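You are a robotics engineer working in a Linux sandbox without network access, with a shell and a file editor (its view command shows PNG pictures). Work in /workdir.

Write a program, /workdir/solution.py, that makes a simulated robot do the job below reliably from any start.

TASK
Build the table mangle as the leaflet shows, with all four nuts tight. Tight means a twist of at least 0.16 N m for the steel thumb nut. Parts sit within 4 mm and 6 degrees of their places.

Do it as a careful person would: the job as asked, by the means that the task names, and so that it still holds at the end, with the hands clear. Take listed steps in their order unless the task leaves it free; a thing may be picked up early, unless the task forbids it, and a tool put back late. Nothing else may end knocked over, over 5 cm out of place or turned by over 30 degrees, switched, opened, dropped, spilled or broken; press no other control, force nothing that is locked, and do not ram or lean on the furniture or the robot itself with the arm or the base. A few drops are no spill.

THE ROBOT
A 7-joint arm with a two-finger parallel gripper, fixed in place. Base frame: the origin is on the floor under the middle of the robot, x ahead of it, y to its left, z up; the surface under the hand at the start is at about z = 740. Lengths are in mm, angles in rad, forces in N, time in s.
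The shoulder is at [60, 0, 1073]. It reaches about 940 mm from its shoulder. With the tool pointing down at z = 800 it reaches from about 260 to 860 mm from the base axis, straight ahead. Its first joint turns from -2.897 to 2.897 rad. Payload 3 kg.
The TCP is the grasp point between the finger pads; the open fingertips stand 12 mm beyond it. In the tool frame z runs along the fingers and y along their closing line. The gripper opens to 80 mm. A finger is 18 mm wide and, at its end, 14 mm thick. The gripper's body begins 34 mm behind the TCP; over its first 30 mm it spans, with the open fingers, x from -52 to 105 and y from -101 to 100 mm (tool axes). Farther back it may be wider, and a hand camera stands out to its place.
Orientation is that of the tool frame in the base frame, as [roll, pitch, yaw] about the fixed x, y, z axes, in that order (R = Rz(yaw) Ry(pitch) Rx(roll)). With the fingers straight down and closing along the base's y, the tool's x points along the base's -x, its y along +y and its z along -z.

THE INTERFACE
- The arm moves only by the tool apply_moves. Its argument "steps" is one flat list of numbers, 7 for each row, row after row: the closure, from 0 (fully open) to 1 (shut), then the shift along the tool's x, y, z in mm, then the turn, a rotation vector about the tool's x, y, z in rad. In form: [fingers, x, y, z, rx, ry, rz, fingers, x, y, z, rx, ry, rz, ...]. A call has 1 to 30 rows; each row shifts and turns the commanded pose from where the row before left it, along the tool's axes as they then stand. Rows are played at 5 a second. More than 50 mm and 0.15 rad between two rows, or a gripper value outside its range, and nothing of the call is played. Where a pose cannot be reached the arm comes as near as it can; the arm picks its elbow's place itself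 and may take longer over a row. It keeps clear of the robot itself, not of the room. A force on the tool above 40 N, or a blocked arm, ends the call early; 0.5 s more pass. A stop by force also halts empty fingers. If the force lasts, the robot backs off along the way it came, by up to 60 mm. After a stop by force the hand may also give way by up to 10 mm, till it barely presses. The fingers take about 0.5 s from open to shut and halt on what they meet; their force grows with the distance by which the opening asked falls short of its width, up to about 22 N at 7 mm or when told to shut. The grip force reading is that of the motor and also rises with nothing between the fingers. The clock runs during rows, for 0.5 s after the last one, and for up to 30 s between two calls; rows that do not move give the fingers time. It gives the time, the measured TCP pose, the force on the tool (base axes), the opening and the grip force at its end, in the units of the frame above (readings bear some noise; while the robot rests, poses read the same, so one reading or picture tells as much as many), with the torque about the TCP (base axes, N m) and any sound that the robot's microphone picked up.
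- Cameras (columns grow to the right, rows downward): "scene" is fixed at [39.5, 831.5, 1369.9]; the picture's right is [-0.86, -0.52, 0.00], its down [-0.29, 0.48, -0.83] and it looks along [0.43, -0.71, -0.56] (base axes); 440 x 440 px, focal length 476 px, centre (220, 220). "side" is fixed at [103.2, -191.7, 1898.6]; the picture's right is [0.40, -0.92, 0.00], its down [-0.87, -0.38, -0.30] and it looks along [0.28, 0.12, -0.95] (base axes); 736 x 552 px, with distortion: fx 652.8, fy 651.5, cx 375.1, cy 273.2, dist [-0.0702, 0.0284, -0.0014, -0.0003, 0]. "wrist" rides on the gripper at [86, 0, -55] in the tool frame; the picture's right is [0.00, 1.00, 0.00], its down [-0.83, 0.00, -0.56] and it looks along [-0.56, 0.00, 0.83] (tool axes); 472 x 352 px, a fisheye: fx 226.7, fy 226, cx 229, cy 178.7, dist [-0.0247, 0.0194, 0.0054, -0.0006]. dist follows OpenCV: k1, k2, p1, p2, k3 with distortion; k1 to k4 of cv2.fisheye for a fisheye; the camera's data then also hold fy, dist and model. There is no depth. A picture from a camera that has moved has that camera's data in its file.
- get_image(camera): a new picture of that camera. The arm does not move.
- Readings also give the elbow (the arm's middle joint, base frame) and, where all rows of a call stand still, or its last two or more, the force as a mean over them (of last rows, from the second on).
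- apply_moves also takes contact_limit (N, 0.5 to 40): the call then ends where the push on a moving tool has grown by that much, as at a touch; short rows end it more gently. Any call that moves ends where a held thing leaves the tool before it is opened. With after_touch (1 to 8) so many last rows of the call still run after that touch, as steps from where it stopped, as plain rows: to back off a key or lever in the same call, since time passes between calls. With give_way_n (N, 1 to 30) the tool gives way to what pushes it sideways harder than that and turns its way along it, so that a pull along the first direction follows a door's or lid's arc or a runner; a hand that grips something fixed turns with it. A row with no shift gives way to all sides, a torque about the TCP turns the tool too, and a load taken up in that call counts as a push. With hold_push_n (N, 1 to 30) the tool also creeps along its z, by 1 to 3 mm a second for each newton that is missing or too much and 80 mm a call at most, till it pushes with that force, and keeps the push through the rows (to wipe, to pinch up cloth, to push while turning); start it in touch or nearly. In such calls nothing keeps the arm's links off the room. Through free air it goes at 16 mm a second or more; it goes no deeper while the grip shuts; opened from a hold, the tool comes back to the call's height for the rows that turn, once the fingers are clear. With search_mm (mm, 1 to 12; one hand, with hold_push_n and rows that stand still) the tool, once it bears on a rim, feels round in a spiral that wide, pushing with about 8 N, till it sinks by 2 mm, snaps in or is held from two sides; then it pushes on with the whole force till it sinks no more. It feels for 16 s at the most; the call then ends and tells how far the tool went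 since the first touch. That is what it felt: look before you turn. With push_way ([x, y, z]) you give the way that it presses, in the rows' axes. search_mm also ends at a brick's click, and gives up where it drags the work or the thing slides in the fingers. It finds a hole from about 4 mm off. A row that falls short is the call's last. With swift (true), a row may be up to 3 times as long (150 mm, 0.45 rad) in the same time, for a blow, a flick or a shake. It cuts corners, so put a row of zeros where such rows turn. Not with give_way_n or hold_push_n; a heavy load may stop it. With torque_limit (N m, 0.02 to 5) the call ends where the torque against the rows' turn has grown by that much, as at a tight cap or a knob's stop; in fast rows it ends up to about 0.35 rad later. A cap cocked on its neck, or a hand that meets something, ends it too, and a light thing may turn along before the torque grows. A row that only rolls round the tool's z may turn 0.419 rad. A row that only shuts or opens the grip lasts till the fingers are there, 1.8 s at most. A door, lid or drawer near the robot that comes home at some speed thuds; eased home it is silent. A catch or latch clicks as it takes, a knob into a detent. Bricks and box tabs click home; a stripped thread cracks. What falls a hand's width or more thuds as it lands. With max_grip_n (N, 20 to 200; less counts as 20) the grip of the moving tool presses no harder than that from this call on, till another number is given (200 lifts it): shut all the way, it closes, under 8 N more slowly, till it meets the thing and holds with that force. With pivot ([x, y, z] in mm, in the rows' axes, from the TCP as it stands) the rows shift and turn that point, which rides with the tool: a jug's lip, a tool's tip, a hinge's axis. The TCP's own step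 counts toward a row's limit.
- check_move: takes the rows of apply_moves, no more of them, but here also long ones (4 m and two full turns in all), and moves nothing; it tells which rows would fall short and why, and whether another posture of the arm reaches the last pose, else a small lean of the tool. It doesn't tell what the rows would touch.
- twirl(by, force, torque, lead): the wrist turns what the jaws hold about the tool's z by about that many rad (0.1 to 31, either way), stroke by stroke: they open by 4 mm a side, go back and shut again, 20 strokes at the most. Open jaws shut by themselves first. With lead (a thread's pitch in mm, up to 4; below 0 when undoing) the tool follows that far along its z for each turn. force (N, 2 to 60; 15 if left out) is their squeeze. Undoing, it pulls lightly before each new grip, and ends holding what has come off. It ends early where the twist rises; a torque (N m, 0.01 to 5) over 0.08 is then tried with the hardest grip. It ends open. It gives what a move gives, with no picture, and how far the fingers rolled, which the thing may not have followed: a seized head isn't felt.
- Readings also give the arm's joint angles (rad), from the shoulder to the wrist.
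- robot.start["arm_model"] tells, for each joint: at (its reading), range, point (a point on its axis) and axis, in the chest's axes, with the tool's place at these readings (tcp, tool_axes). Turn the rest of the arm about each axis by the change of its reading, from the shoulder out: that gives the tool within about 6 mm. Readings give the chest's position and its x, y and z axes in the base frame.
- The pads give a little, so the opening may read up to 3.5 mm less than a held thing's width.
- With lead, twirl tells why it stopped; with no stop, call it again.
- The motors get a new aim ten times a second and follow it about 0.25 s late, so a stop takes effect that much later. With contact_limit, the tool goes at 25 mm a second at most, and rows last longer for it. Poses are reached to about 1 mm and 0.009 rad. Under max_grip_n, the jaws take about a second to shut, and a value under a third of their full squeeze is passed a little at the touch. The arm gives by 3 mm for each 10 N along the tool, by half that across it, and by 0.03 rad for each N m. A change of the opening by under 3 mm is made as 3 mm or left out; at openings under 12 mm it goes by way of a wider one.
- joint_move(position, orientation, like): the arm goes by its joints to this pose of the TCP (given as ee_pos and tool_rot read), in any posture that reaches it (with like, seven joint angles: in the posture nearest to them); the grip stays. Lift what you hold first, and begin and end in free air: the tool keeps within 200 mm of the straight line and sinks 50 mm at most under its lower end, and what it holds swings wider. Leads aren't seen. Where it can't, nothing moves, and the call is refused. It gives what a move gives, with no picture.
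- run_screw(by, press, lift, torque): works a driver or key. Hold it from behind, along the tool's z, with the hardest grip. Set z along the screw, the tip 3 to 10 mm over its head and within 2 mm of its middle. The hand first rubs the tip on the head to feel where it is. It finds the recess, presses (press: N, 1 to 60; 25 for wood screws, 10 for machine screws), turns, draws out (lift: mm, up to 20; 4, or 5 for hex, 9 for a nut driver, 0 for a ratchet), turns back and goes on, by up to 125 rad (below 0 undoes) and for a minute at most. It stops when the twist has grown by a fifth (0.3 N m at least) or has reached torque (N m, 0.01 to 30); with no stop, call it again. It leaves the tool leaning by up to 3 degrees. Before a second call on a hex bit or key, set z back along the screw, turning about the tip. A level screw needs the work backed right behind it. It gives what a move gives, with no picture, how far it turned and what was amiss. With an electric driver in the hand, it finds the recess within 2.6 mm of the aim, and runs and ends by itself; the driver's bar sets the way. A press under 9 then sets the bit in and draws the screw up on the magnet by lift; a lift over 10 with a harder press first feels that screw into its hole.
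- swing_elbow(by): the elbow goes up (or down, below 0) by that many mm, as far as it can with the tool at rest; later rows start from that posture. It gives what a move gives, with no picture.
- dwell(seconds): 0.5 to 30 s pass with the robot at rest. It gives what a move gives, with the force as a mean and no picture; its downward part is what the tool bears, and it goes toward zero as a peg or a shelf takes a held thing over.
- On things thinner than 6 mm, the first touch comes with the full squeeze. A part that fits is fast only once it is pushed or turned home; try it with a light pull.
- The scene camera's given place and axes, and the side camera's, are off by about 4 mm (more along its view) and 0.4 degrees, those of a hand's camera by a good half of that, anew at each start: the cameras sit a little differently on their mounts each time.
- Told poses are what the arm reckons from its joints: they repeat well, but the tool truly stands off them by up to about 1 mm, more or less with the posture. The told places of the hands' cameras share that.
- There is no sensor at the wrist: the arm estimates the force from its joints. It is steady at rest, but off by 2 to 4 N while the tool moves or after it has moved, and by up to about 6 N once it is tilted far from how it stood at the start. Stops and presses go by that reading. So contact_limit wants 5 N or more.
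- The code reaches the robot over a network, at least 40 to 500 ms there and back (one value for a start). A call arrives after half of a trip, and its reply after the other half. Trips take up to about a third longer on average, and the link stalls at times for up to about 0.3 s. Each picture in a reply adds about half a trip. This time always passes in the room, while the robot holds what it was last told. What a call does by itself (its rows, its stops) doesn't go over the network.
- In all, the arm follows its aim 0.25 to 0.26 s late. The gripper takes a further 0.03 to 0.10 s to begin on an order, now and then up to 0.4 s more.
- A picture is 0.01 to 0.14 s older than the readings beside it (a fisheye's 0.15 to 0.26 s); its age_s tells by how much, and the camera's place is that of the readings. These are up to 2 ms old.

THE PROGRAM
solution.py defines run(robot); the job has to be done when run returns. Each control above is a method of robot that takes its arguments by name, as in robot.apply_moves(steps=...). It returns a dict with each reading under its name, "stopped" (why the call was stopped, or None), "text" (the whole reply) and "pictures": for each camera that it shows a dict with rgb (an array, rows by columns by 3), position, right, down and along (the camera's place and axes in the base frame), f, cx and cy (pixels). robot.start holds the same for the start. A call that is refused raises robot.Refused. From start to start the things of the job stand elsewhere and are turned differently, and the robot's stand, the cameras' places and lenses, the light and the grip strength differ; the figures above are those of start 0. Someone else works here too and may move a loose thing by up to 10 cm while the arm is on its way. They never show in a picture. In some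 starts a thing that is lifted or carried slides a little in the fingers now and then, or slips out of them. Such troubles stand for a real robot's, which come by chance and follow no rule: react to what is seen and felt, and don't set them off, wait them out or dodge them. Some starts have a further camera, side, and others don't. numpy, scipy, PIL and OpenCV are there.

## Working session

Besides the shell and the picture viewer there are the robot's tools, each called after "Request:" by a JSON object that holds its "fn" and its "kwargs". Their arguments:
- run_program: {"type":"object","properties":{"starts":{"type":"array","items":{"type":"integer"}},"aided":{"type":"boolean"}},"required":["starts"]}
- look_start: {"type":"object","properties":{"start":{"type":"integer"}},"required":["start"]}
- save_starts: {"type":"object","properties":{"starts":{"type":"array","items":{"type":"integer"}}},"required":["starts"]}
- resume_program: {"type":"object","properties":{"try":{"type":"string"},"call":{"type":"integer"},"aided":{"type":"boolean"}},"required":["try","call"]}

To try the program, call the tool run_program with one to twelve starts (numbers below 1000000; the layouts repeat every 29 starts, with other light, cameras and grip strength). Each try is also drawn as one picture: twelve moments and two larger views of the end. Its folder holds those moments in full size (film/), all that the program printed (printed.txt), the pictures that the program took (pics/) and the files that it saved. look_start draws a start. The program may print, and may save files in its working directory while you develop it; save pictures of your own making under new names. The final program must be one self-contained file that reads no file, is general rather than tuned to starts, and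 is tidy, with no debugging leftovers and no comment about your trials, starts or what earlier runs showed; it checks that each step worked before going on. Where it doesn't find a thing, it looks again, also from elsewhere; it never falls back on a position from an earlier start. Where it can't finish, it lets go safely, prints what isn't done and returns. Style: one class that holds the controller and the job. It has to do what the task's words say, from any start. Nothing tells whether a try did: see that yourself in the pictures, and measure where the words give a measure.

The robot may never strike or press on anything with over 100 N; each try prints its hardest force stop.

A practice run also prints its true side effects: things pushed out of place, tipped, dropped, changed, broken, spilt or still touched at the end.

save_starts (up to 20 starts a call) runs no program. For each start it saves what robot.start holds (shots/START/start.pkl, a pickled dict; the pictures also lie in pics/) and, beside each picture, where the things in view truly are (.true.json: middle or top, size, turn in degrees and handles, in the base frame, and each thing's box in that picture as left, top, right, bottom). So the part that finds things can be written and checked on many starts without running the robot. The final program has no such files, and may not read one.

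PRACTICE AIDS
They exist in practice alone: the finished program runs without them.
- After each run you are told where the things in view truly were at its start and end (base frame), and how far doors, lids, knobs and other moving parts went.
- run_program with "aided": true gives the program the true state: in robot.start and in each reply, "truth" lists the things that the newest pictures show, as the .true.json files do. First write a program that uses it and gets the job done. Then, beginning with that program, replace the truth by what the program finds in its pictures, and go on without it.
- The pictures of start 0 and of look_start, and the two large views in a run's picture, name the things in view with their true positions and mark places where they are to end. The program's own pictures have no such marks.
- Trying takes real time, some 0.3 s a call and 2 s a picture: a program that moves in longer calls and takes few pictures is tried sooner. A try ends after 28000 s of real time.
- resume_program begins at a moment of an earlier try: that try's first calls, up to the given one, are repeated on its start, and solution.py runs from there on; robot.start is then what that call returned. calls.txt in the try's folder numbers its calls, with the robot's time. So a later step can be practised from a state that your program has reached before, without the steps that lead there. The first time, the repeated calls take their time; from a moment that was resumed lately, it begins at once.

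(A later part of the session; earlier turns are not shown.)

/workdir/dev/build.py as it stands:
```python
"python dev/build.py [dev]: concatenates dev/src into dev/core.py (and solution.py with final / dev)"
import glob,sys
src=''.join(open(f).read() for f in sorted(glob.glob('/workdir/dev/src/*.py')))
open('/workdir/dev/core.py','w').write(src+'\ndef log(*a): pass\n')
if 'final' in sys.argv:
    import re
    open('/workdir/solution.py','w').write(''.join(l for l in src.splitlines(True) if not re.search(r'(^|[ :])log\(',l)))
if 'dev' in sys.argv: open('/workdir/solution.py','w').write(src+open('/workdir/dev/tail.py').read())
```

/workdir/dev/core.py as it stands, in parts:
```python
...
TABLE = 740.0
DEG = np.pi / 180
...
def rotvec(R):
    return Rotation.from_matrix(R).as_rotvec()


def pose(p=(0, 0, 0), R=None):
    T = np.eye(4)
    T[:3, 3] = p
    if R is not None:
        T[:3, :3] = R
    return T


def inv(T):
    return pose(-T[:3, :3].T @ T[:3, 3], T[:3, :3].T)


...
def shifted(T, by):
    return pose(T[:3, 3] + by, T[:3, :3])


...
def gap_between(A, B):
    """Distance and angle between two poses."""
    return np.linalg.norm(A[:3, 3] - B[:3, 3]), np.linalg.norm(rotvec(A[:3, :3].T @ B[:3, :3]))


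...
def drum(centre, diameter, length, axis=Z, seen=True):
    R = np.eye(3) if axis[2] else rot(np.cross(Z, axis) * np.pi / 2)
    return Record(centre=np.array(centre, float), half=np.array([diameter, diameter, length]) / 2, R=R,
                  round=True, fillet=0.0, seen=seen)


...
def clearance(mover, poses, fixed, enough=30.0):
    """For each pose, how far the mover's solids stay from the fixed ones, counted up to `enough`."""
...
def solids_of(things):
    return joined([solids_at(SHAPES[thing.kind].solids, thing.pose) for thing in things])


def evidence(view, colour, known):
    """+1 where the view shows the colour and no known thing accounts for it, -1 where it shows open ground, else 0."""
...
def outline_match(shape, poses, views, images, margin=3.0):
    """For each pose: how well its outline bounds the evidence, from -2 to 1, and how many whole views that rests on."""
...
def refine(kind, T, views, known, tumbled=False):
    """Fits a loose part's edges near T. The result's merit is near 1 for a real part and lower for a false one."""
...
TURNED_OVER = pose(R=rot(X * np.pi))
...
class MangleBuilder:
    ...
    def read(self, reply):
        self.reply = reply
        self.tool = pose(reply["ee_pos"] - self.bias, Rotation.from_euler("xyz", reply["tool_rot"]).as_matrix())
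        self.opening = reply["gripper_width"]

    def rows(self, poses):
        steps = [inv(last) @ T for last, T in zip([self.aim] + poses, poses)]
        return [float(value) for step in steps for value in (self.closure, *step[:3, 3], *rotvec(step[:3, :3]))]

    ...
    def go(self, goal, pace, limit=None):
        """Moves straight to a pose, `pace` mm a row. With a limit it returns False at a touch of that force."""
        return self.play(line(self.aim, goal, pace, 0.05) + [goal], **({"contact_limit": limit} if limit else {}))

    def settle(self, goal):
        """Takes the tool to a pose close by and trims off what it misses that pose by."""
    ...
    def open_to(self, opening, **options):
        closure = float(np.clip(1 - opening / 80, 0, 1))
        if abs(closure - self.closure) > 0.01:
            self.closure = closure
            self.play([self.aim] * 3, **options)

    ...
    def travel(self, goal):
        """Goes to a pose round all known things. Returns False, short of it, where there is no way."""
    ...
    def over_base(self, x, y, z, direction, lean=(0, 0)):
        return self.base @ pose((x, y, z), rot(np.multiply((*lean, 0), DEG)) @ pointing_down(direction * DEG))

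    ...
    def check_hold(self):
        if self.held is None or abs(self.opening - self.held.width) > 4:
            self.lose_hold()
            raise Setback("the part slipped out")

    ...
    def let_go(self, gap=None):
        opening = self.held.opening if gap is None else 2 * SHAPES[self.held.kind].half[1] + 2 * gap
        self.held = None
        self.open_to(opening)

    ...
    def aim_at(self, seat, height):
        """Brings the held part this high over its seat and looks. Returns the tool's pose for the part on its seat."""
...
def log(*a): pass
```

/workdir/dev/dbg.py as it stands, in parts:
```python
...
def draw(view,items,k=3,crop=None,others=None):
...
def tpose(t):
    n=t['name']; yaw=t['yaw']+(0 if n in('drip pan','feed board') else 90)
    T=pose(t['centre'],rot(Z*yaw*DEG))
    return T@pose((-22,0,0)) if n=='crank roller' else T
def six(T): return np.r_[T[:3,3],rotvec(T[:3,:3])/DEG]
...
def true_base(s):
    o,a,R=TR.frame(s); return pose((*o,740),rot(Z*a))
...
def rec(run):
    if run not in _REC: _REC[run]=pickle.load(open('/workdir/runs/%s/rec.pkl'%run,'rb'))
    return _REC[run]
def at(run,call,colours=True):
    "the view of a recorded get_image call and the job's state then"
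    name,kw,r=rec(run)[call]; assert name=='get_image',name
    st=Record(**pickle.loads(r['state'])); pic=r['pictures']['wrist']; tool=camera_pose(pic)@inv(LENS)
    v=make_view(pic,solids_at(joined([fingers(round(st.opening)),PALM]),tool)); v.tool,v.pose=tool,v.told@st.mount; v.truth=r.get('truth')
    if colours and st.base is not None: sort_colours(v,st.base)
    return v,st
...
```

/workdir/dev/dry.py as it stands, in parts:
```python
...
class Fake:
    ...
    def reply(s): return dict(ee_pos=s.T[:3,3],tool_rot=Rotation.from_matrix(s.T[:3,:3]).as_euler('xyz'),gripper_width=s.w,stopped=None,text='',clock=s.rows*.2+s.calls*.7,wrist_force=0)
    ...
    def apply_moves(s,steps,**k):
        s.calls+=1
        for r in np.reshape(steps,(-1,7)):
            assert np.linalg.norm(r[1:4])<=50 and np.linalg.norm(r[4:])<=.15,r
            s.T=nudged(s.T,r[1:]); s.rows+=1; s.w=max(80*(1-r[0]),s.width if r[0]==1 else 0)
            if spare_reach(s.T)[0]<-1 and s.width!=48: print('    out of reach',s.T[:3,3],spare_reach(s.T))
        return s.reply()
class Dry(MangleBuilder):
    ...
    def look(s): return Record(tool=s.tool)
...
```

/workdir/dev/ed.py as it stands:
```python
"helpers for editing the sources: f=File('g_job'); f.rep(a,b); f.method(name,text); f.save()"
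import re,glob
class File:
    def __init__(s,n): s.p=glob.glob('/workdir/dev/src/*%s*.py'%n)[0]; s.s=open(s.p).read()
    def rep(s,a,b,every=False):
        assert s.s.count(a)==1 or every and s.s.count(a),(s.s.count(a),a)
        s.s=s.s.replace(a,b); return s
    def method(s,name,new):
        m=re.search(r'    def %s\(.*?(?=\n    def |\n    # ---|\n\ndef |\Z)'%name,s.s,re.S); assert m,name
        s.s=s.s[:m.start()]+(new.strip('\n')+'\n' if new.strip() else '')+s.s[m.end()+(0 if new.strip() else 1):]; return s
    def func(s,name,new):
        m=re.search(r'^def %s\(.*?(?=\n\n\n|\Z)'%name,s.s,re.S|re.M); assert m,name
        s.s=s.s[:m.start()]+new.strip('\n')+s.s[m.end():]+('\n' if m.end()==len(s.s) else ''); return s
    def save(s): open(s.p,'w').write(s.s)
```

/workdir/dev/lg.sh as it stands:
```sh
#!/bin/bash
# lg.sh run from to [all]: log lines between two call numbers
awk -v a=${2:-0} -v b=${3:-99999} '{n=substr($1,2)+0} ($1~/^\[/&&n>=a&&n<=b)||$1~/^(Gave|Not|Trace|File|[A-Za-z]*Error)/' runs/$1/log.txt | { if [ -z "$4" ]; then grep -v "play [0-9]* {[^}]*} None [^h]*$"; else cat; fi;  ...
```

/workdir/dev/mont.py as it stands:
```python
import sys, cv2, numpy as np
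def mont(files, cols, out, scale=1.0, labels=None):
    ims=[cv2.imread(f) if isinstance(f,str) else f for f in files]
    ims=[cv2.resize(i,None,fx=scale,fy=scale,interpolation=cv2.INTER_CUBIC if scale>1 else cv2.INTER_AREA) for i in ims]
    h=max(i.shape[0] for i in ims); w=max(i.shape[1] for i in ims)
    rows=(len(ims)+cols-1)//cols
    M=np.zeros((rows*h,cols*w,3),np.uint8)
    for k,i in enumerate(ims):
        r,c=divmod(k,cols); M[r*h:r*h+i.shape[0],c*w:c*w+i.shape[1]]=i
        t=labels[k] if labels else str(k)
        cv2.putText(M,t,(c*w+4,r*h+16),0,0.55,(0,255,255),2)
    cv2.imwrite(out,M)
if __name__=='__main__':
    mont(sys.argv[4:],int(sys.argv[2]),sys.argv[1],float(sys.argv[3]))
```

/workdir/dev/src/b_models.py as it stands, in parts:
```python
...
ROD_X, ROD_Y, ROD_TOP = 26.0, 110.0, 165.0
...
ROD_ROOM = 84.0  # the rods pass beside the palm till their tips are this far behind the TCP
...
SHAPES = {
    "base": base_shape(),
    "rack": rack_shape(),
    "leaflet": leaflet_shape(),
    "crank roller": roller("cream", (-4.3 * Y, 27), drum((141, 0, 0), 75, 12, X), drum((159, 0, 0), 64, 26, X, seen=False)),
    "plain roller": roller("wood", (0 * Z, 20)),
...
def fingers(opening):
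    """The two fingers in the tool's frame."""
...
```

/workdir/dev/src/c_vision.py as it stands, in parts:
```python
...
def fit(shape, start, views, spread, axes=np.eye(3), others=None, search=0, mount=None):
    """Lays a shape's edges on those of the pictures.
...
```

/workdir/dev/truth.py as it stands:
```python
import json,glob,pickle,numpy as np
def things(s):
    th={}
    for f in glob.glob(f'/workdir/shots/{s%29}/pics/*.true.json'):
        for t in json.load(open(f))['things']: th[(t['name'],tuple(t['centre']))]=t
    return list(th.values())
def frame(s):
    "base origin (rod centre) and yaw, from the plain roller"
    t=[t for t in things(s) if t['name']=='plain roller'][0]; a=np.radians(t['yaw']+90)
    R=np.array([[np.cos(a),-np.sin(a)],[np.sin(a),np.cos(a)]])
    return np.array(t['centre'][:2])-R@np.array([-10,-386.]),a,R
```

View /tmp/a.png

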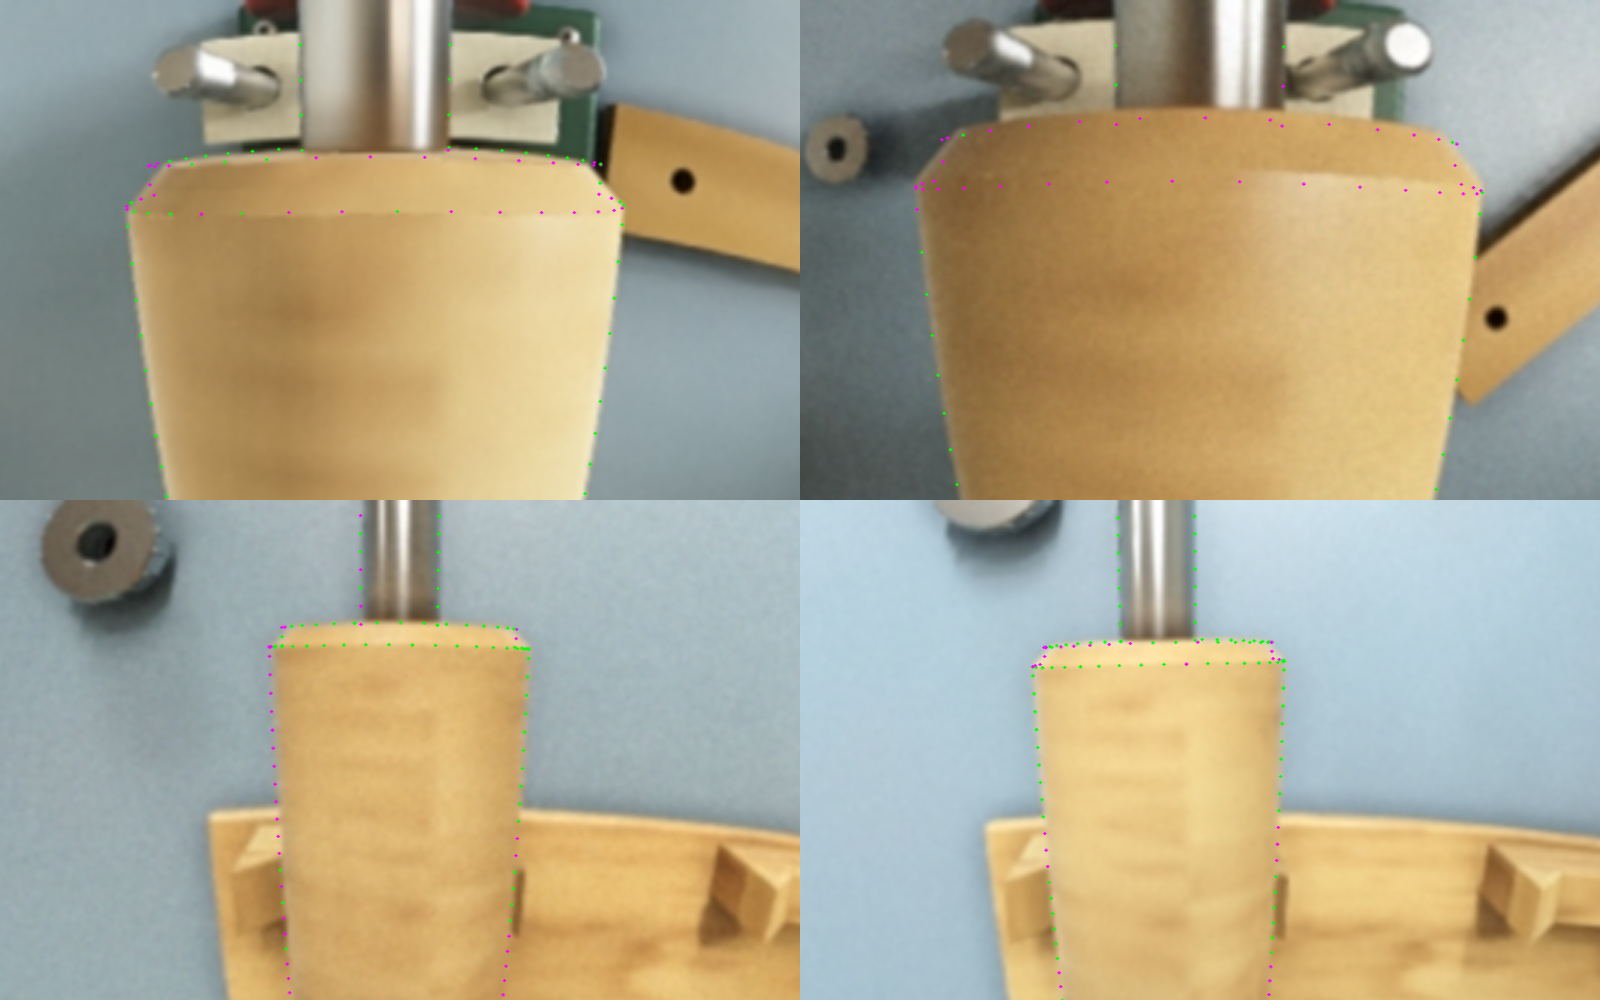

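```bash
cd /workdir; cat > /tmp/e.py <<'E'
import sys; sys.path.insert(0,'/workdir/dev')
from ed import File
f=File('b_models')
f.rep('drum((0, 0, 0), 40, 182, X), drum((0, 0, 0), 34, 190, X)','drum((0, 0, 0), 40.2, 184.4, X), drum((0, 0, 0), 34.4, 190.4, X)').save()
E
python /tmp/e.py; cat > dev/t24.py <<'E'
from dbg import *
import sys
# re-run hover and in-hand fits with the present code; errors against truth, in the tool frame, less the base's offset
for run in sorted(glob.glob('runs/%s*'%sys.argv[1])):
    run=run[5:]; s=int(run.split('start')[1]); L=rec(run); last=None; was=False; n_=0
    for i,(n,k,r) in enumerate(L):
        if n=='get_image' and 'state' in r and i>40:
            st=Record(**pickle.loads(r['state']))
            if st.held and not was and any(k in st.held.kind for k in sys.argv[2:]) and n_<3:
                kind=st.held.kind; S=SHAPES[kind]; n_+=1
                off=st.base[:3,3]-true_base(s)[:3,3]
                def tru(v,p):
                    t=min([t for t in v.truth if t['name']==kind],key=lambda t:np.linalg.norm(np.array(t['centre'])-p)); return shifted(tpose(t),off)
                v0,s0=at(run,last); th=min([t for t in s0.loose if t.kind==kind],key=lambda t:np.linalg.norm(t.pose[:3,3]-v0.tool[:3,3]))
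                h=refine(kind,th.pose,[v0],[t for t in s0.fixed+s0.loose if t is not th],th.tumbled)
                v,st=at(run,i,False); turn=0.03 if S.half[0]>50 else .06
                fits=[fit(S,v.tool@st.held.pose,[v],np.array((1,.6,1,.004,turn/2,.004))*sc**np.array((1,0,1,0,1,0)),v.tool[:3,:3],search=se) for sc,se in((.7,0),(4,16))]
                T=tru(v,v.tool[:3,3])
                print(run,i,kind[:6],'hover %.2f'%h.merit,(h.pose-tru(v0,th.pose[:3,3]))[:3,3]@v0.tool[:3,:3],*['| %.2f %s %.1f'%(f.score,(f.pose-T)[:3,3]@v.tool[:3,:3],(inv(v.tool)@f.pose)[2,0]/DEG) for f in fits])
            was=bool(st.held); last=i
E
python dev/t24.py 019 plain; python dev/t24.py 019 crank;  python dev/t24.py 019 pan black
```

```text
019_start15 238 plain  hover 1.04 [ 1.95 -0.24  0.15] | 0.67 [-2.38  0.41 -0.07] -0.1 | 0.85 [0.93 0.42 0.01] -0.2
019_start27 298 plain  hover 0.99 [-2.   -0.02 -0.55] | 0.66 [-1.47  0.3  -0.92] -0.3 | 0.85 [ 0.64  0.29 -0.81] -0.4
019_start3 246 plain  hover 0.91 [-2.41 -0.29  0.16] | 0.65 [-3.01  1.2  -1.23] 0.1 | 0.80 [ 0.24  1.18 -1.05] -0.0
019_start3 281 plain  hover 0.81 [ 1.54  0.35 -2.24] | 0.32 [ 2.33 -0.23 -2.32] -0.3 | 0.79 [ 1.42  0.46 -0.41] -0.2
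019_start6 286 plain  hover 0.91 [-2.6  -0.41 -0.2 ] | 0.63 [-1.55 -0.06 -1.14] 0.1 | 0.77 [ 2.17 -0.04 -1.15] 0.1
019_start6 312 plain  hover 0.96 [ 1.68 -0.67 -2.31] | 0.37 [ 3.08 -1.03 -3.03] -0.4 | 0.83 [ 1.55 -0.42 -0.66] -0.2
019_start6 354 plain  hover 1.01 [ 1.44 -0.48 -2.18] | 0.43 [ 2.32 -0.23 -3.34] -0.8 | 0.80 [ 0.96  0.31 -1.11] 0.0
019_start0 179 crank  hover 1.06 [ 0.58  0.22 -0.78] | 0.71 [ 0.55  0.55 -1.63] 0.1 | 0.73 [ 0.59  0.57 -1.24] 0.4
019_start0 204 crank  hover 0.86 [ 2.65  1.55 -6.13] | 0.19 [ 1.24  0.19 -7.28] -0.1 | 0.79 [ 1.14  0.02 -1.42] 2.5
019_start0 233 crank  hover 0.89 [ 2.4  -0.1  -4.53] | 0.44 [ 1.69  0.09 -2.9 ] 1.0 | 0.82 [ 1.32  0.58 -0.7 ] -0.1
019_start13 183 crank  hover 0.99 [-2.3   0.58 -0.21] | 0.66 [-2.16 -0.47 -1.16] -0.2 | 0.84 [ 1.19 -0.46 -0.84] -0.5
019_start13 211 crank  hover 1.01 [ 3.45  0.07 -2.4 ] | 0.79 [ 0.99  0.12 -1.62] -0.5 | 0.83 [ 1.05  0.08 -1.02] -0.9
019_start13 242 crank  hover 0.91 [ 4.14  0.39 -2.38] | 0.79 [ 1.51 -0.78 -2.25] -0.1 | 0.84 [ 1.57 -0.81 -1.66] -0.5
019_start15 161 crank  hover 1.11 [ 0.97 -0.02 -0.35] | 0.78 [ 1.42 -0.24 -1.08] 0.4 | 0.79 [ 1.46 -0.27 -0.83] 0.6
019_start27 224 crank  hover 1.15 [ 0.65  0.2  -0.74] | 0.79 [ 1.44  0.55 -1.85] 0.7 | 0.83 [ 1.46  0.5  -1.45] 0.9
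019_start3 167 crank  hover 0.96 [-2.6  -0.21 -0.29] | 0.74 [ 1.1  -0.24 -0.68] 0.5 | 0.76 [ 1.14 -0.25 -0.41] 0.7
019_start6 210 crank  hover 1.12 [-0.28  0.26 -0.96] | 0.76 [ 0.64  0.61 -1.52] 0.6 | 0.78 [ 0.65  0.57 -1.02] 0.9
019_start0 82 black  hover 1.19 [-0.21  0.41 -0.77] | 0.76 [-1.15  0.11 -0.28] -0.8 | 0.76 [-1.24  0.11 -0.23] -0.9
019_start0 113 black  hover 1.18 [-0.85  0.66 -0.83] | 0.80 [-0.66  0.44 -0.01] 0.5 | 0.80 [-0.62  0.45 -0.06] 0.5
019_start0 153 drip p hover 0.99 [ 0.16 -0.15 -0.69] | 0.72 [ 0.86  0.12 -0.47] 0.1 | 0.73 [ 0.72  0.44 -0.24] -0.4
019_start13 106 black  hover 1.16 [-0.72  0.13 -0.77] | 0.75 [-1.45  0.34 -0.16] 0.4 | 0.75 [-1.52  0.34 -0.13] 0.5
019_start13 131 black  hover 1.15 [ 0.74  0.22 -0.97] | 0.74 [-1.08  0.51 -0.62] -0.5 | 0.74 [-1.12  0.51 -0.6 ] -0.6
019_start13 156 drip p hover 0.96 [-0.4  -0.09 -0.89] | 0.69 [ 0.22  0.08 -0.94] -0.2 | 0.67 [ 0.2   0.08 -1.04] -0.4
019_start15 83 black  hover 1.17 [-1.65  0.53 -0.47] | 0.73 [-1.02  1.21 -0.73] -0.8 | 0.74 [-0.99  1.21 -0.76] -0.8
019_start15 109 black  hover 1.02 [-0.37  0.05  0.27] | 0.77 [-0.66  0.08 -0.72] 0.2 | 0.78 [-0.55  0.08 -0.86] 0.2
019_start15 134 drip p hover 1.00 [-0.04  0.14  1.14] | 0.55 [-0.46  0.16  1.47] -0.2 | 0.71 [-0.28  0.38 -0.75] -0.2
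019_start27 114 black  hover 1.17 [-0.79  0.29 -0.57] | 0.76 [-0.83  0.36 -0.3 ] 0.6 | 0.76 [-0.88  0.36 -0.26] 0.7
019_start27 136 black  hover 0.84 [-0.46 -0.56 -0.88] | 0.76 [-0.46  0.76 -0.59] 0.3 | 0.83 [-0.76  0.74 -0.23] 0.9
019_start27 158 drip p hover 0.84 [-0.4  -0.56  0.42] | 0.53 [-0.8   0.21  0.36] -0.0 | 0.53 [ 0.06 -0.06 -0.39] -0.3
019_start3 90 black  hover 1.15 [-0.45  2.02 -0.13] | 0.75 [-1.16  0.45  0.13] -1.1 | 0.75 [-1.14  0.46  0.12] -1.1
019_start3 116 black  hover 1.11 [-0.43  0.66 -0.23] | 0.80 [-0.16  0.75 -0.52] 0.3 | 0.80 [-0.1   0.74 -0.58] 0.3
019_start3 140 drip p hover 0.97 [-0.5   0.22  0.85] | 0.54 [-0.68  0.33  0.41] -0.0 | 0.63 [-0.63  0.76 -0.49] 0.1
019_start6 116 black  hover 1.17 [-1.1  -0.45 -0.71] | 0.74 [-1.64  0.29 -0.28] -0.8 | 0.75 [-1.63  0.28 -0.31] -0.8
019_start6 140 black  hover 1.11 [-0.35  0.32 -0.36] | 0.78 [-1.54 -0.1  -0.34] 0.6 | 0.79 [-1.49 -0.09 -0.42] 0.6
019_start6 164 drip p hover 0.98 [-0.39 -0.44 -0.09] | 0.75 [ 0.23 -0.09 -0.81] 0.4 | 0.75 [ 0.26 -0.1  -0.83] 0.5
```

```bash
cd /workdir; python - <<'E'
import sys; sys.path.insert(0,'/workdir/dev')
from dbg import *
L=rec('019_start27')
for i in range(157,178):
    n,k,r=L[i]
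    if n=='get_image':
        v,st=at('019_start27',i); print(i,six(v.tool@TURNED_OVER),st.held.pose[:3,3],[(t['centre'],t['yaw'],t['tilt'],t['foot_top_z']) for t in r['truth'] if 'pan' in t['name']]); last=i
    elif n=='apply_moves' and r['stopped']: print(i,r['ee_pos'],r['tool_rot'],r['wrist_force'],r['wrist_torque'])
v,st=at('019_start27',last); cv2.imwrite('/tmp/a.png',draw(v,[(SHAPES['drip pan'],v.tool@st.held.pose)],k=3))
E
dev/lg.sh 019_start15 314 360 | cut -c1-140 | head -30; grep -n "left the" -B12 -A32 runs/019_start6/log.txt | grep -v "play [0-9]* {[^}]*} None" | cut -c1-150 | head -24
```

```text
158 [543.57 -35.22 934.11   0.1   -0.3  -89.88] [-36.48   0.     5.59] [([543.0, 0.0, 929.0], 90.0, 0, [919.0, 938.0])]
163 [544.56 -36.52 795.12  -0.08   0.21 -89.9 ] [-36.59   0.35   5.33] [([544.0, -2.0, 790.0], 90.0, 0, [780.0, 799.0])]
167 [544.3, -36.6, 770.1] [3.141, 0.005, -1.571] [-0.3, -1.1, -1.2] [-0.03, 0.0, -0.07]
169 [544.49 -35.38 794.9    0.28   0.24 -89.91] [-36.39   0.27   4.35] [([544.0, 0.0, 790.0], 90.0, 0, [780.0, 799.0])]
171 [543.8, -36.2, 770.3] [3.14, 0.007, -1.571] [-0.1, -0.6, 0.0] [-0.04, 0.04, 0.01]
173 [544.76 -35.68 794.9    0.28   0.24 -89.89] [-36.42   0.36   4.39] [([544.0, -1.0, 790.0], 90.0, 0, [780.0, 799.0])]
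176 [543.9, -35.9, 770.2] [-3.141, 0.003, -1.574] [0.2, 0.2, 1.5] [-0.11, 0.05, 0.01]
[314] seat 0.82 0.72 0.44 0.47 0.26 0.33 0.28 0.30 0.27 0.22 0.24 n74 [0.5 0.3 -0.4] 0.8 deg match (array([0.7]), array([0.4]))
[314] STEP 9 red buffer clock 595.8
[314] TAKE red buffer [-228.7 335.1 8.3] w 19.6 34 lean 0 cost 0.0
[316] would fall short
[316] SETBACK no way to the red buffer
[317] TAKE red buffer [30.2 276.1 8.2] w 19.6 34 lean 0 cost 0.0
[320] hover 1.03 0.78 [-0.3 0.9 0.1]
[328] hold 0.64 n34 [-0.3 0.2 -0.5] [0. -0.1 -0. ]
[328] hold 0.85 n34 [-4. 0.2 1.6] [0. -2.3 0. ]
[328] base 0.75 n137 [-0.8 0.1 -0.2]
[331] play 11 L8 row 10: TOUCH [355.7 370.7 921.3] [-0.3 0.2 3.7] 16.6 [0.3, 1.3, -0.1]
[333] hold 0.86 n34 [-0.1 0.1 0. ] [-0. -0.2 -0. ]
[333] hold 0.87 n34 [-0.6 0.1 0.3] [0. -0.4 0. ]
[333] base 0.78 n133 [-0.8 0.2 -0.2]
[335] play 10 L8 row 8: TOUCH [355.9 370.6 921.1] [-0.1 0.1 3.4] 16.6 [0.3, 2.9, 1.8]
[337] hold 0.85 n34 [-0.1 -0. 0. ] [-0. -0.1 -0. ]
[337] hold 0.87 n34 [-0.6 -0.1 0.3] [-0. -0.5 -0. ]
[337] base 0.77 n135 [-0.8 0.2 -0.2]
[339] play 10 L8 row 9: TOUCH [356.6 371.3 921.1] [-0.2 -0. 3.5] 16.6 [0.5, 0.6, -0.2]
[341] hold 0.86 n34 [-0.1 0. 0. ] [-0. -0.1 -0. ]
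[341] hold 0.86 n34 [-0.3 0. 0.2] [-0. -0.2 -0. ]
[341] base 0.77 n135 [-0.7 0.2 -0.1]
[343] play 11 L8 row 10: TOUCH [355.2 371. 921. ] [0.1 -0.3 3.3] 16.6 [0.9, 1.8, 1.3]
[345] hold 0.83 n34 [-0.1 0. 0. ] [0. -0.1 0. ]
[345] hold 0.84 n34 [-0.5 0. 0.3] [0. -0.4 0. ]
[345] base 0.74 n136 [-0.7 0.2 -0.1]
[349] play 10 L8 row 8: TOUCH [354.9 369.6 921.2] [-0.2 0.1 3.4] 16.6 [0.1, 2.3, -0.7]
[351] hold 0.82 n34 [-0. -0. 0.] [0. 0. 0.]
[351] hold 0.81 n34 [-0.1 -0. 0.1] [0. 0.1 0. ]
[351] base 0.73 n133 [-0.7 0.1 -0.1]
192-[179]   seat 0.67 0.63 0.61 0.54 0.17 n77 [0.1 0.5 0. ] 0.3 deg match (array([0.1]), array([1.]))
193-[179] STEP 3 crank roller clock 329.7
194-[179] TAKE crank roller [  -9.4 -276.4   44.2] w 40.0 54 lean 0 cost 0.0
197-[183] hover 0.99 0.75 [1.2 1.8 1.5]
203:[190] play 18 {} stopped in row 4: the held thing left the tool; the commanded pose is now the measured one [546.5 214.9 894.7] [ 170.1 -180.   -4
204-[190] setback in install
205:[190] SETBACK stopped in row 4: the held thing left the tool; the commanded pose is now the measured one
210-[198] found crank roller 1.11 False [577.  178.4 785.7] [0. 0. 1.]
211-[198] TAKE crank roller [ -11.  -282.8   46.1] w 40.0 54 lean 0 cost 0.0
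214-[202] hover 1.11 0.82 [-0.3 -0.9  0.3]
221-[210]   hold 0.62 n67 [-0.4  0.5 -0.3] [-0.  0.  0.]
222-[210]   hold 0.65 n67 [-0.3  0.4 -1.4] [-0.  -0.8  0.1]
223-[210]   base 0.66 n33 [ 0.5 -0.2 -0. ]
227-[214]   hold 0.64 n67 [-0.3  0.  -0.2] [-0.   0.1 -0. ]
228-[214]   hold 0.65 n67 [-0.4  0.  -0.9] [-0.  -0.4 -0. ]
229-[214]   base 0.60 n52 [ 0.2  0.  -0.1]
233-[218] play 20 {'contact_limit': 10} stopped in row 20: the force on the tool changed by as much as was asked; the commanded pose now lies on the r
234-[218]   laid at [-0.4  1.   2.8]
--
364-[323]   seat 0.76 0.76 0.26 0.20 0.24 n187 [0.1 1.1 3.3] 0.8 deg match (array([0.7]), array([0.4]))
365-[323] SETBACK the plain roller is not on its seat
367-[324] TAKE plain roller [  0.1   1.1 101.3] w 40.0 54 lean 1 cost 1.1
370-[328] hover 0.96 0.77 [ 2.  -0.7  0.9]
376:[335] play 6 {} stopped in row 5: the held thing left the tool; the commanded pose is now the measured one [392.6 378.3 938.8] [-0.6  0.3  1.4] 0.
```

View /tmp/a.png

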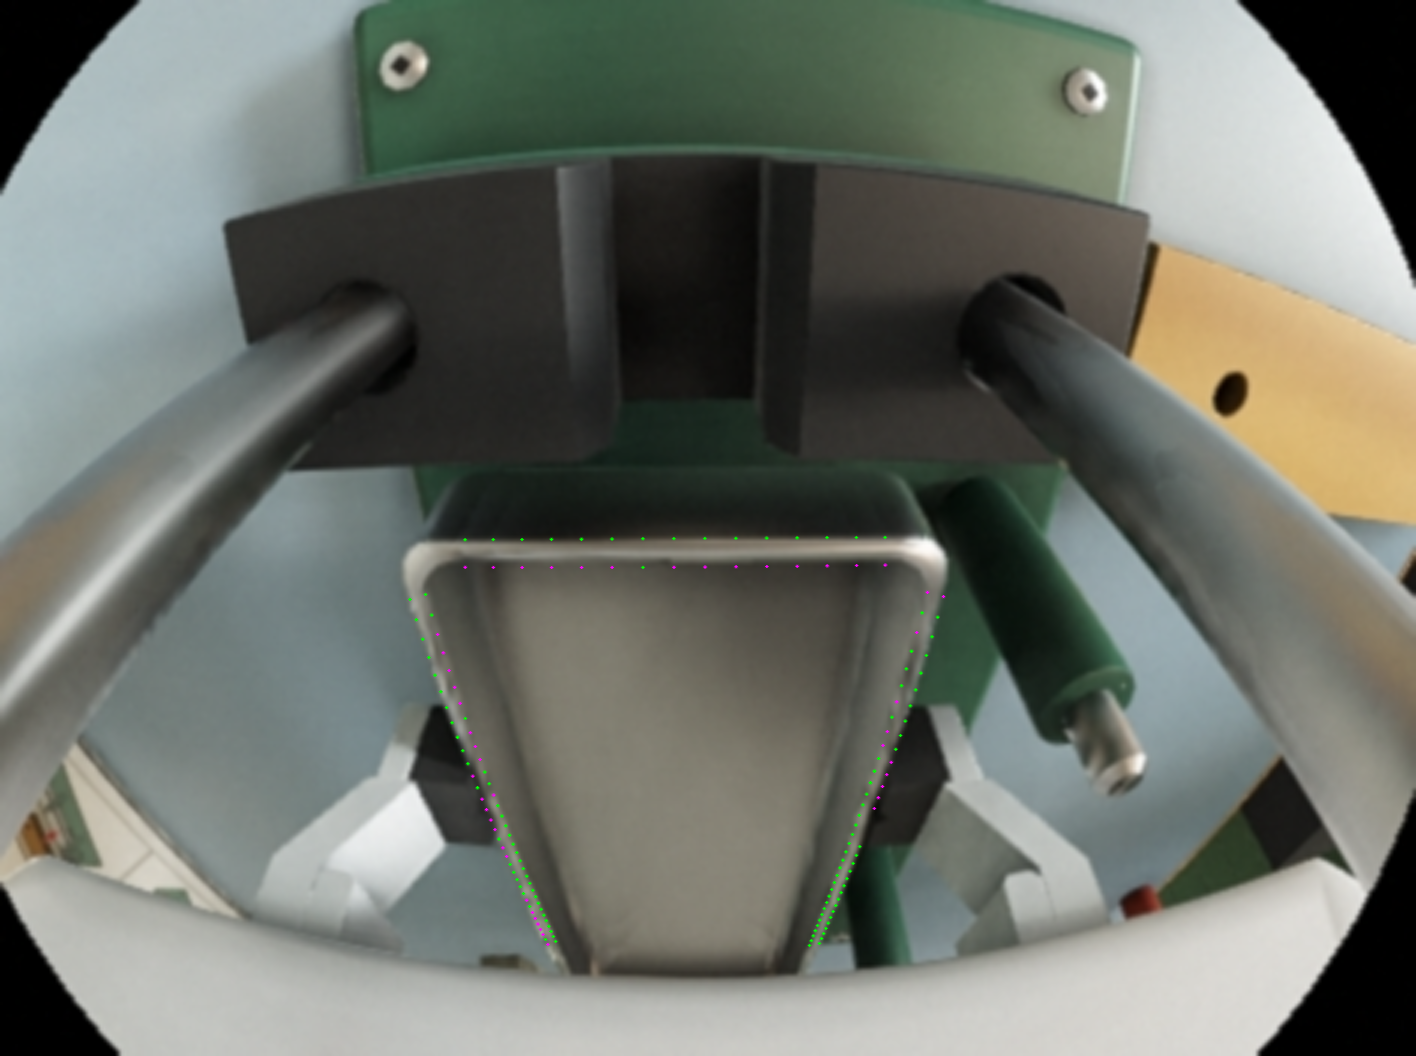

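```bash
cd /workdir; cat > /tmp/e.py <<'E'
import sys; sys.path.insert(0,'/workdir/dev')
from ed import File
f=File('b_models')
f.rep('drum((0, 0, 0), 40.2, 184.4, X), drum((0, 0, 0), 34.4, 190.4, X)','drum((0, 0, 0), 40.1, 185.8, X), drum((0, 0, 0), 34.4, 191.8, X)')
f.rep('''ROD_X, ROD_Y, ROD_TOP = 26.0, 110.0, 165.0
''','''ROD_X, ROD_Y, ROD_TOP = 26.0, 110.0, 165.0
ROD_LEDGE = 147.0  # where the thread ends and the rod grows thicker
''').save()
f=File('g_job')
f.method('measure_hold','''
    def measure_hold(self, view):
        """Finds from a view how the held part sits in the fingers. It may have slid, most likely downward."""
        self.check_hold()
        shape, start = SHAPES[self.held.kind], view.tool @ self.held.pose
        large = shape.form != "collar"  # one view does not tell how far off a small part is
        turn = 0.015 if shape.half[0] > 50 else 0.03 * large
        still, slid = (np.array((large * scale, 0.6, scale, 0.004, turn * scale, 0.004)) for scale in (0.7, 4))
        best = fit(shape, start, [view], still, view.tool[:3, :3])
        log('  hold %.2f n%d' % (best.score, best.count), (inv(view.tool) @ best.pose)[:3, 3] - self.held.pose[:3, 3], rotvec((inv(view.tool) @ best.pose)[:3, :3] @ self.held.pose[:3, :3].T) / DEG)
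        for drop in (0, 7, 14, 21):
            result = fit(shape, shifted(start, -Z * drop), [view], slid, view.tool[:3, :3], search=16)
            log('  slid %.2f n%d' % (result.score, result.count), (inv(view.tool) @ result.pose)[:3, 3] - self.held.pose[:3, 3], rotvec((inv(view.tool) @ result.pose)[:3, :3] @ self.held.pose[:3, :3].T) / DEG)
            if result.score > best.score + 0.05:
                best = result
            if best.score > 0.55:
                break
        if best.score < 0.25:
            raise Setback(f"the {self.held.kind} sits badly in the fingers")
        self.held.pose = inv(view.tool) @ best.pose
''')
f.method('let_go_height','''
    def let_go_height(self, goal):
        """How far over the goal the hand has to stop, lest its opened fingers touch the mangle."""
        heights = np.arange(0, 40, 1.0)
        opening = round(2 * SHAPES[self.held.kind].half[1] + 7)
        room = clearance(fingers(opening), [shifted(goal, Z * height) for height in heights], solids_of(self.fixed))
        return heights[room < 0.5].max(initial=-1) + 1

    def held_bottom(self):
        """The height of the held part's underside over the table."""
        return (self.tool @ self.held.pose)[2, 3] - SHAPES[self.held.kind].half[2] - TABLE

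    def feel_past(self, edge):
        """Feels round in a spiral till the held part sinks past an edge at this height. Returns whether it did."""
        self.read(self.robot.apply_moves(steps=self.rows([self.aim] * 3), hold_push_n=8, search_mm=4))
        log('  feel', self.reply['stopped'], self.tool[:3, 3] - self.aim[:3, 3], self.reply.get('the tool went since the first touch'))
        self.aim = self.tool
        self.check_hold()
        return self.held_bottom() < edge - 4
''')
f.method('feel_in','')
f.method('thread','''
    def thread(self, seat):
        """Brings the held part down over the tips of its rods. Returns the tool's pose for the part on its seat."""
        entry = ROD_TOP - seat.pose[2, 3] + SHAPES[seat.kind].half[2]
        for _ in range(3):
            goal = self.aim_at(seat, entry + 18)
            self.settle(shifted(goal, Z * (entry + 3)))
            if self.go(shifted(goal, Z * (entry - 6)), 1, 8):
                return goal
            self.check_hold()
            if self.feel_past(ROD_TOP):
                return pose((*self.tool[:2, 3], goal[2, 3]), goal[:3, :3])
            self.go(shifted(goal, Z * (entry + 18)), 4)
        raise Setback(f"the {seat.kind} does not go on its rods")
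''')
f.method('put_on_rods','''
    def put_on_rods(self, seat):
        goal = self.thread(seat)
        height = max(self.let_go_height(goal), TABLE + ROD_TOP - ROD_ROOM - goal[2, 3])
        log('  let go at', height)
        if not self.go(shifted(goal, Z * height), 2.5, 12) and self.held_bottom() > ROD_LEDGE - 4 and self.feel_past(ROD_LEDGE):
            self.go(pose((*self.tool[:2, 3], goal[2, 3] + height), goal[:3, :3]), 2.5, 12)
        self.check_hold()
        self.let_go(3.5)
''')
f.method('lay_in','''
    def lay_in(self, seat):
        """Lowers the pan or a roller between the rods."""
        entry = ROD_TOP + 18 - seat.pose[2, 3] + SHAPES[seat.kind].half[2]
        goal = self.aim_at(seat, entry)
        self.settle(shifted(goal, Z * entry))
        if not self.go(shifted(goal, Z * 33), 3, 12):
            raise Setback(f"the {seat.kind} met something above its seat")
        for _ in range(3):
            goal = self.aim_at(seat, 33)
            height = self.let_go_height(goal)
            self.settle(shifted(goal, Z * 30))
            self.go(shifted(goal, Z * height), 1.5, 10)
            log('  laid at', height, self.tool[:3, 3] - goal[:3, 3])
            if self.tool[2, 3] - goal[2, 3] < height + (3 if seat.kind == "drip pan" else 7):
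                self.check_hold()
                return self.let_go(3.5)
            self.go(shifted(goal, Z * 33), 4)
        raise Setback(f"the {seat.kind} does not sink into its seat")
''')
f.method('inspect','''
    def inspect(self, seat):
        """Looks at a seat, from up to three sides. Returns the pose of the part on it or above it, or None."""
        shape, place = SHAPES[seat.kind], self.base @ seat.pose
        x, y, z = seat.pose[:3, 3]
        others, views, found = solids_of(self.fixed[:-1]), [], None
        free = shape.form in ("pan", "roller")
        spread = (1 + free, 1 + 2 * free, 3, 0.03 * (shape.half[0] > 50), 0.03 + 0.1 * (shape.form == "board"), 0.015 * free)
        rises = np.arange(0, 25 if shape.half[0] > 50 else ROD_TOP - z + shape.half[2] + 5, 6)
        self.open_to(80)
        for stand in ((min(x, 0) - 55, 0.4 * y, 235, 180), (x, y + 50, 235, 90), (x, y - 50, 235, 270)):
            if self.travel(self.over_base(*stand)):
                views.append(self.look())
                fits = [fit(shape, shifted(place, Z * rise), views, spread, self.base[:3, :3], others) for rise in rises]
                best = max(fits, key=lambda result: result.score + 0.05 * (result is fits[0]))
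                log('  seat %.2f first %.2f rest %.2f' % (best.score, fits[0].score, max(f.score for f in fits[2:])), 'n%d' % best.count, (inv(self.base) @ best.pose)[:3, 3] - seat.pose[:3, 3], '%.1f deg' % (gap_between(best.pose, place)[1] / DEG), 'match %.1f' % outline_match(shape, best.pose[None], views, [evidence(view, shape.colour, self.fixed[:-1]) for view in views])[0][0])
                found = best.pose if best.score > 0.45 else None
                if is_at(found, place):
                    break
        return found
''')
f.rep('''            if T is not None and (np.array(gap_between(T, place)) < (3, 4 * DEG)).all():
''','''            if is_at(T, place):
''')
f.rep('''class Setback(Exception):''','''def is_at(T, place):
    return T is not None and (np.array(gap_between(T, place)) < (3, 4 * DEG)).all()


class Setback(Exception):''')
f.rep('''self.held.pose)]) 
''','''self.held.pose)])
''')
f.save()
E
python /tmp/e.py; cat > dev/t25.py <<'E'
from dbg import *
S=SHAPES['red buffer']
for run in ('019_start27','019_start15'):
    L=rec(run); was=False
    for i,(n,k,r) in enumerate(L):
        if n=='get_image' and 'state' in r and i>300:
            st=Record(**pickle.loads(r['state']))
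            if st.held and not was and st.held.kind=='red buffer':
                v,st=at(run,i,False); f=fit(S,v.tool@st.held.pose,[v],(0,.6,3,0,0,0),v.tool[:3,:3],search=8)
                print(run,i,'%.2f'%f.score,(inv(v.tool)@f.pose-st.held.pose)[:3,3])
            was=bool(st.held)
E
python dev/t25.py; python dev/dry.py 0 | tail -3; python dev/build.py dev
```

```text
019_start27 372 0.59 [ 0.   -0.1  -0.31]
019_start27 419 0.65 [-0.   -0.04 -0.56]
019_start27 464 0.63 [-0.   -0.13 -0.7 ]
019_start27 512 0.72 [ 0.   -0.01 -0.5 ]
019_start27 569 0.68 [ 0.   -0.06  0.18]
019_start27 625 0.66 [-0.   -0.03 -0.41]
019_start15 328 0.62 [ 0.    0.14 -0.71]
019_start15 374 0.66 [ 0.    0.16 -0.93]
019_start15 422 0.63 [ 0.    0.2  -1.95]
019_start15 467 0.67 [-0.    0.18 -0.69]
019_start15 510 0.68 [ 0.    0.21 -0.9 ]
019_start15 560 0.59 [-0.    0.17 -1.67]
019_start15 603 0.60 [ 0.    0.15 -1.12]
0 left 0 ['feed', 'drip', 'thumb'] rows 2797 calls 367 25s
```

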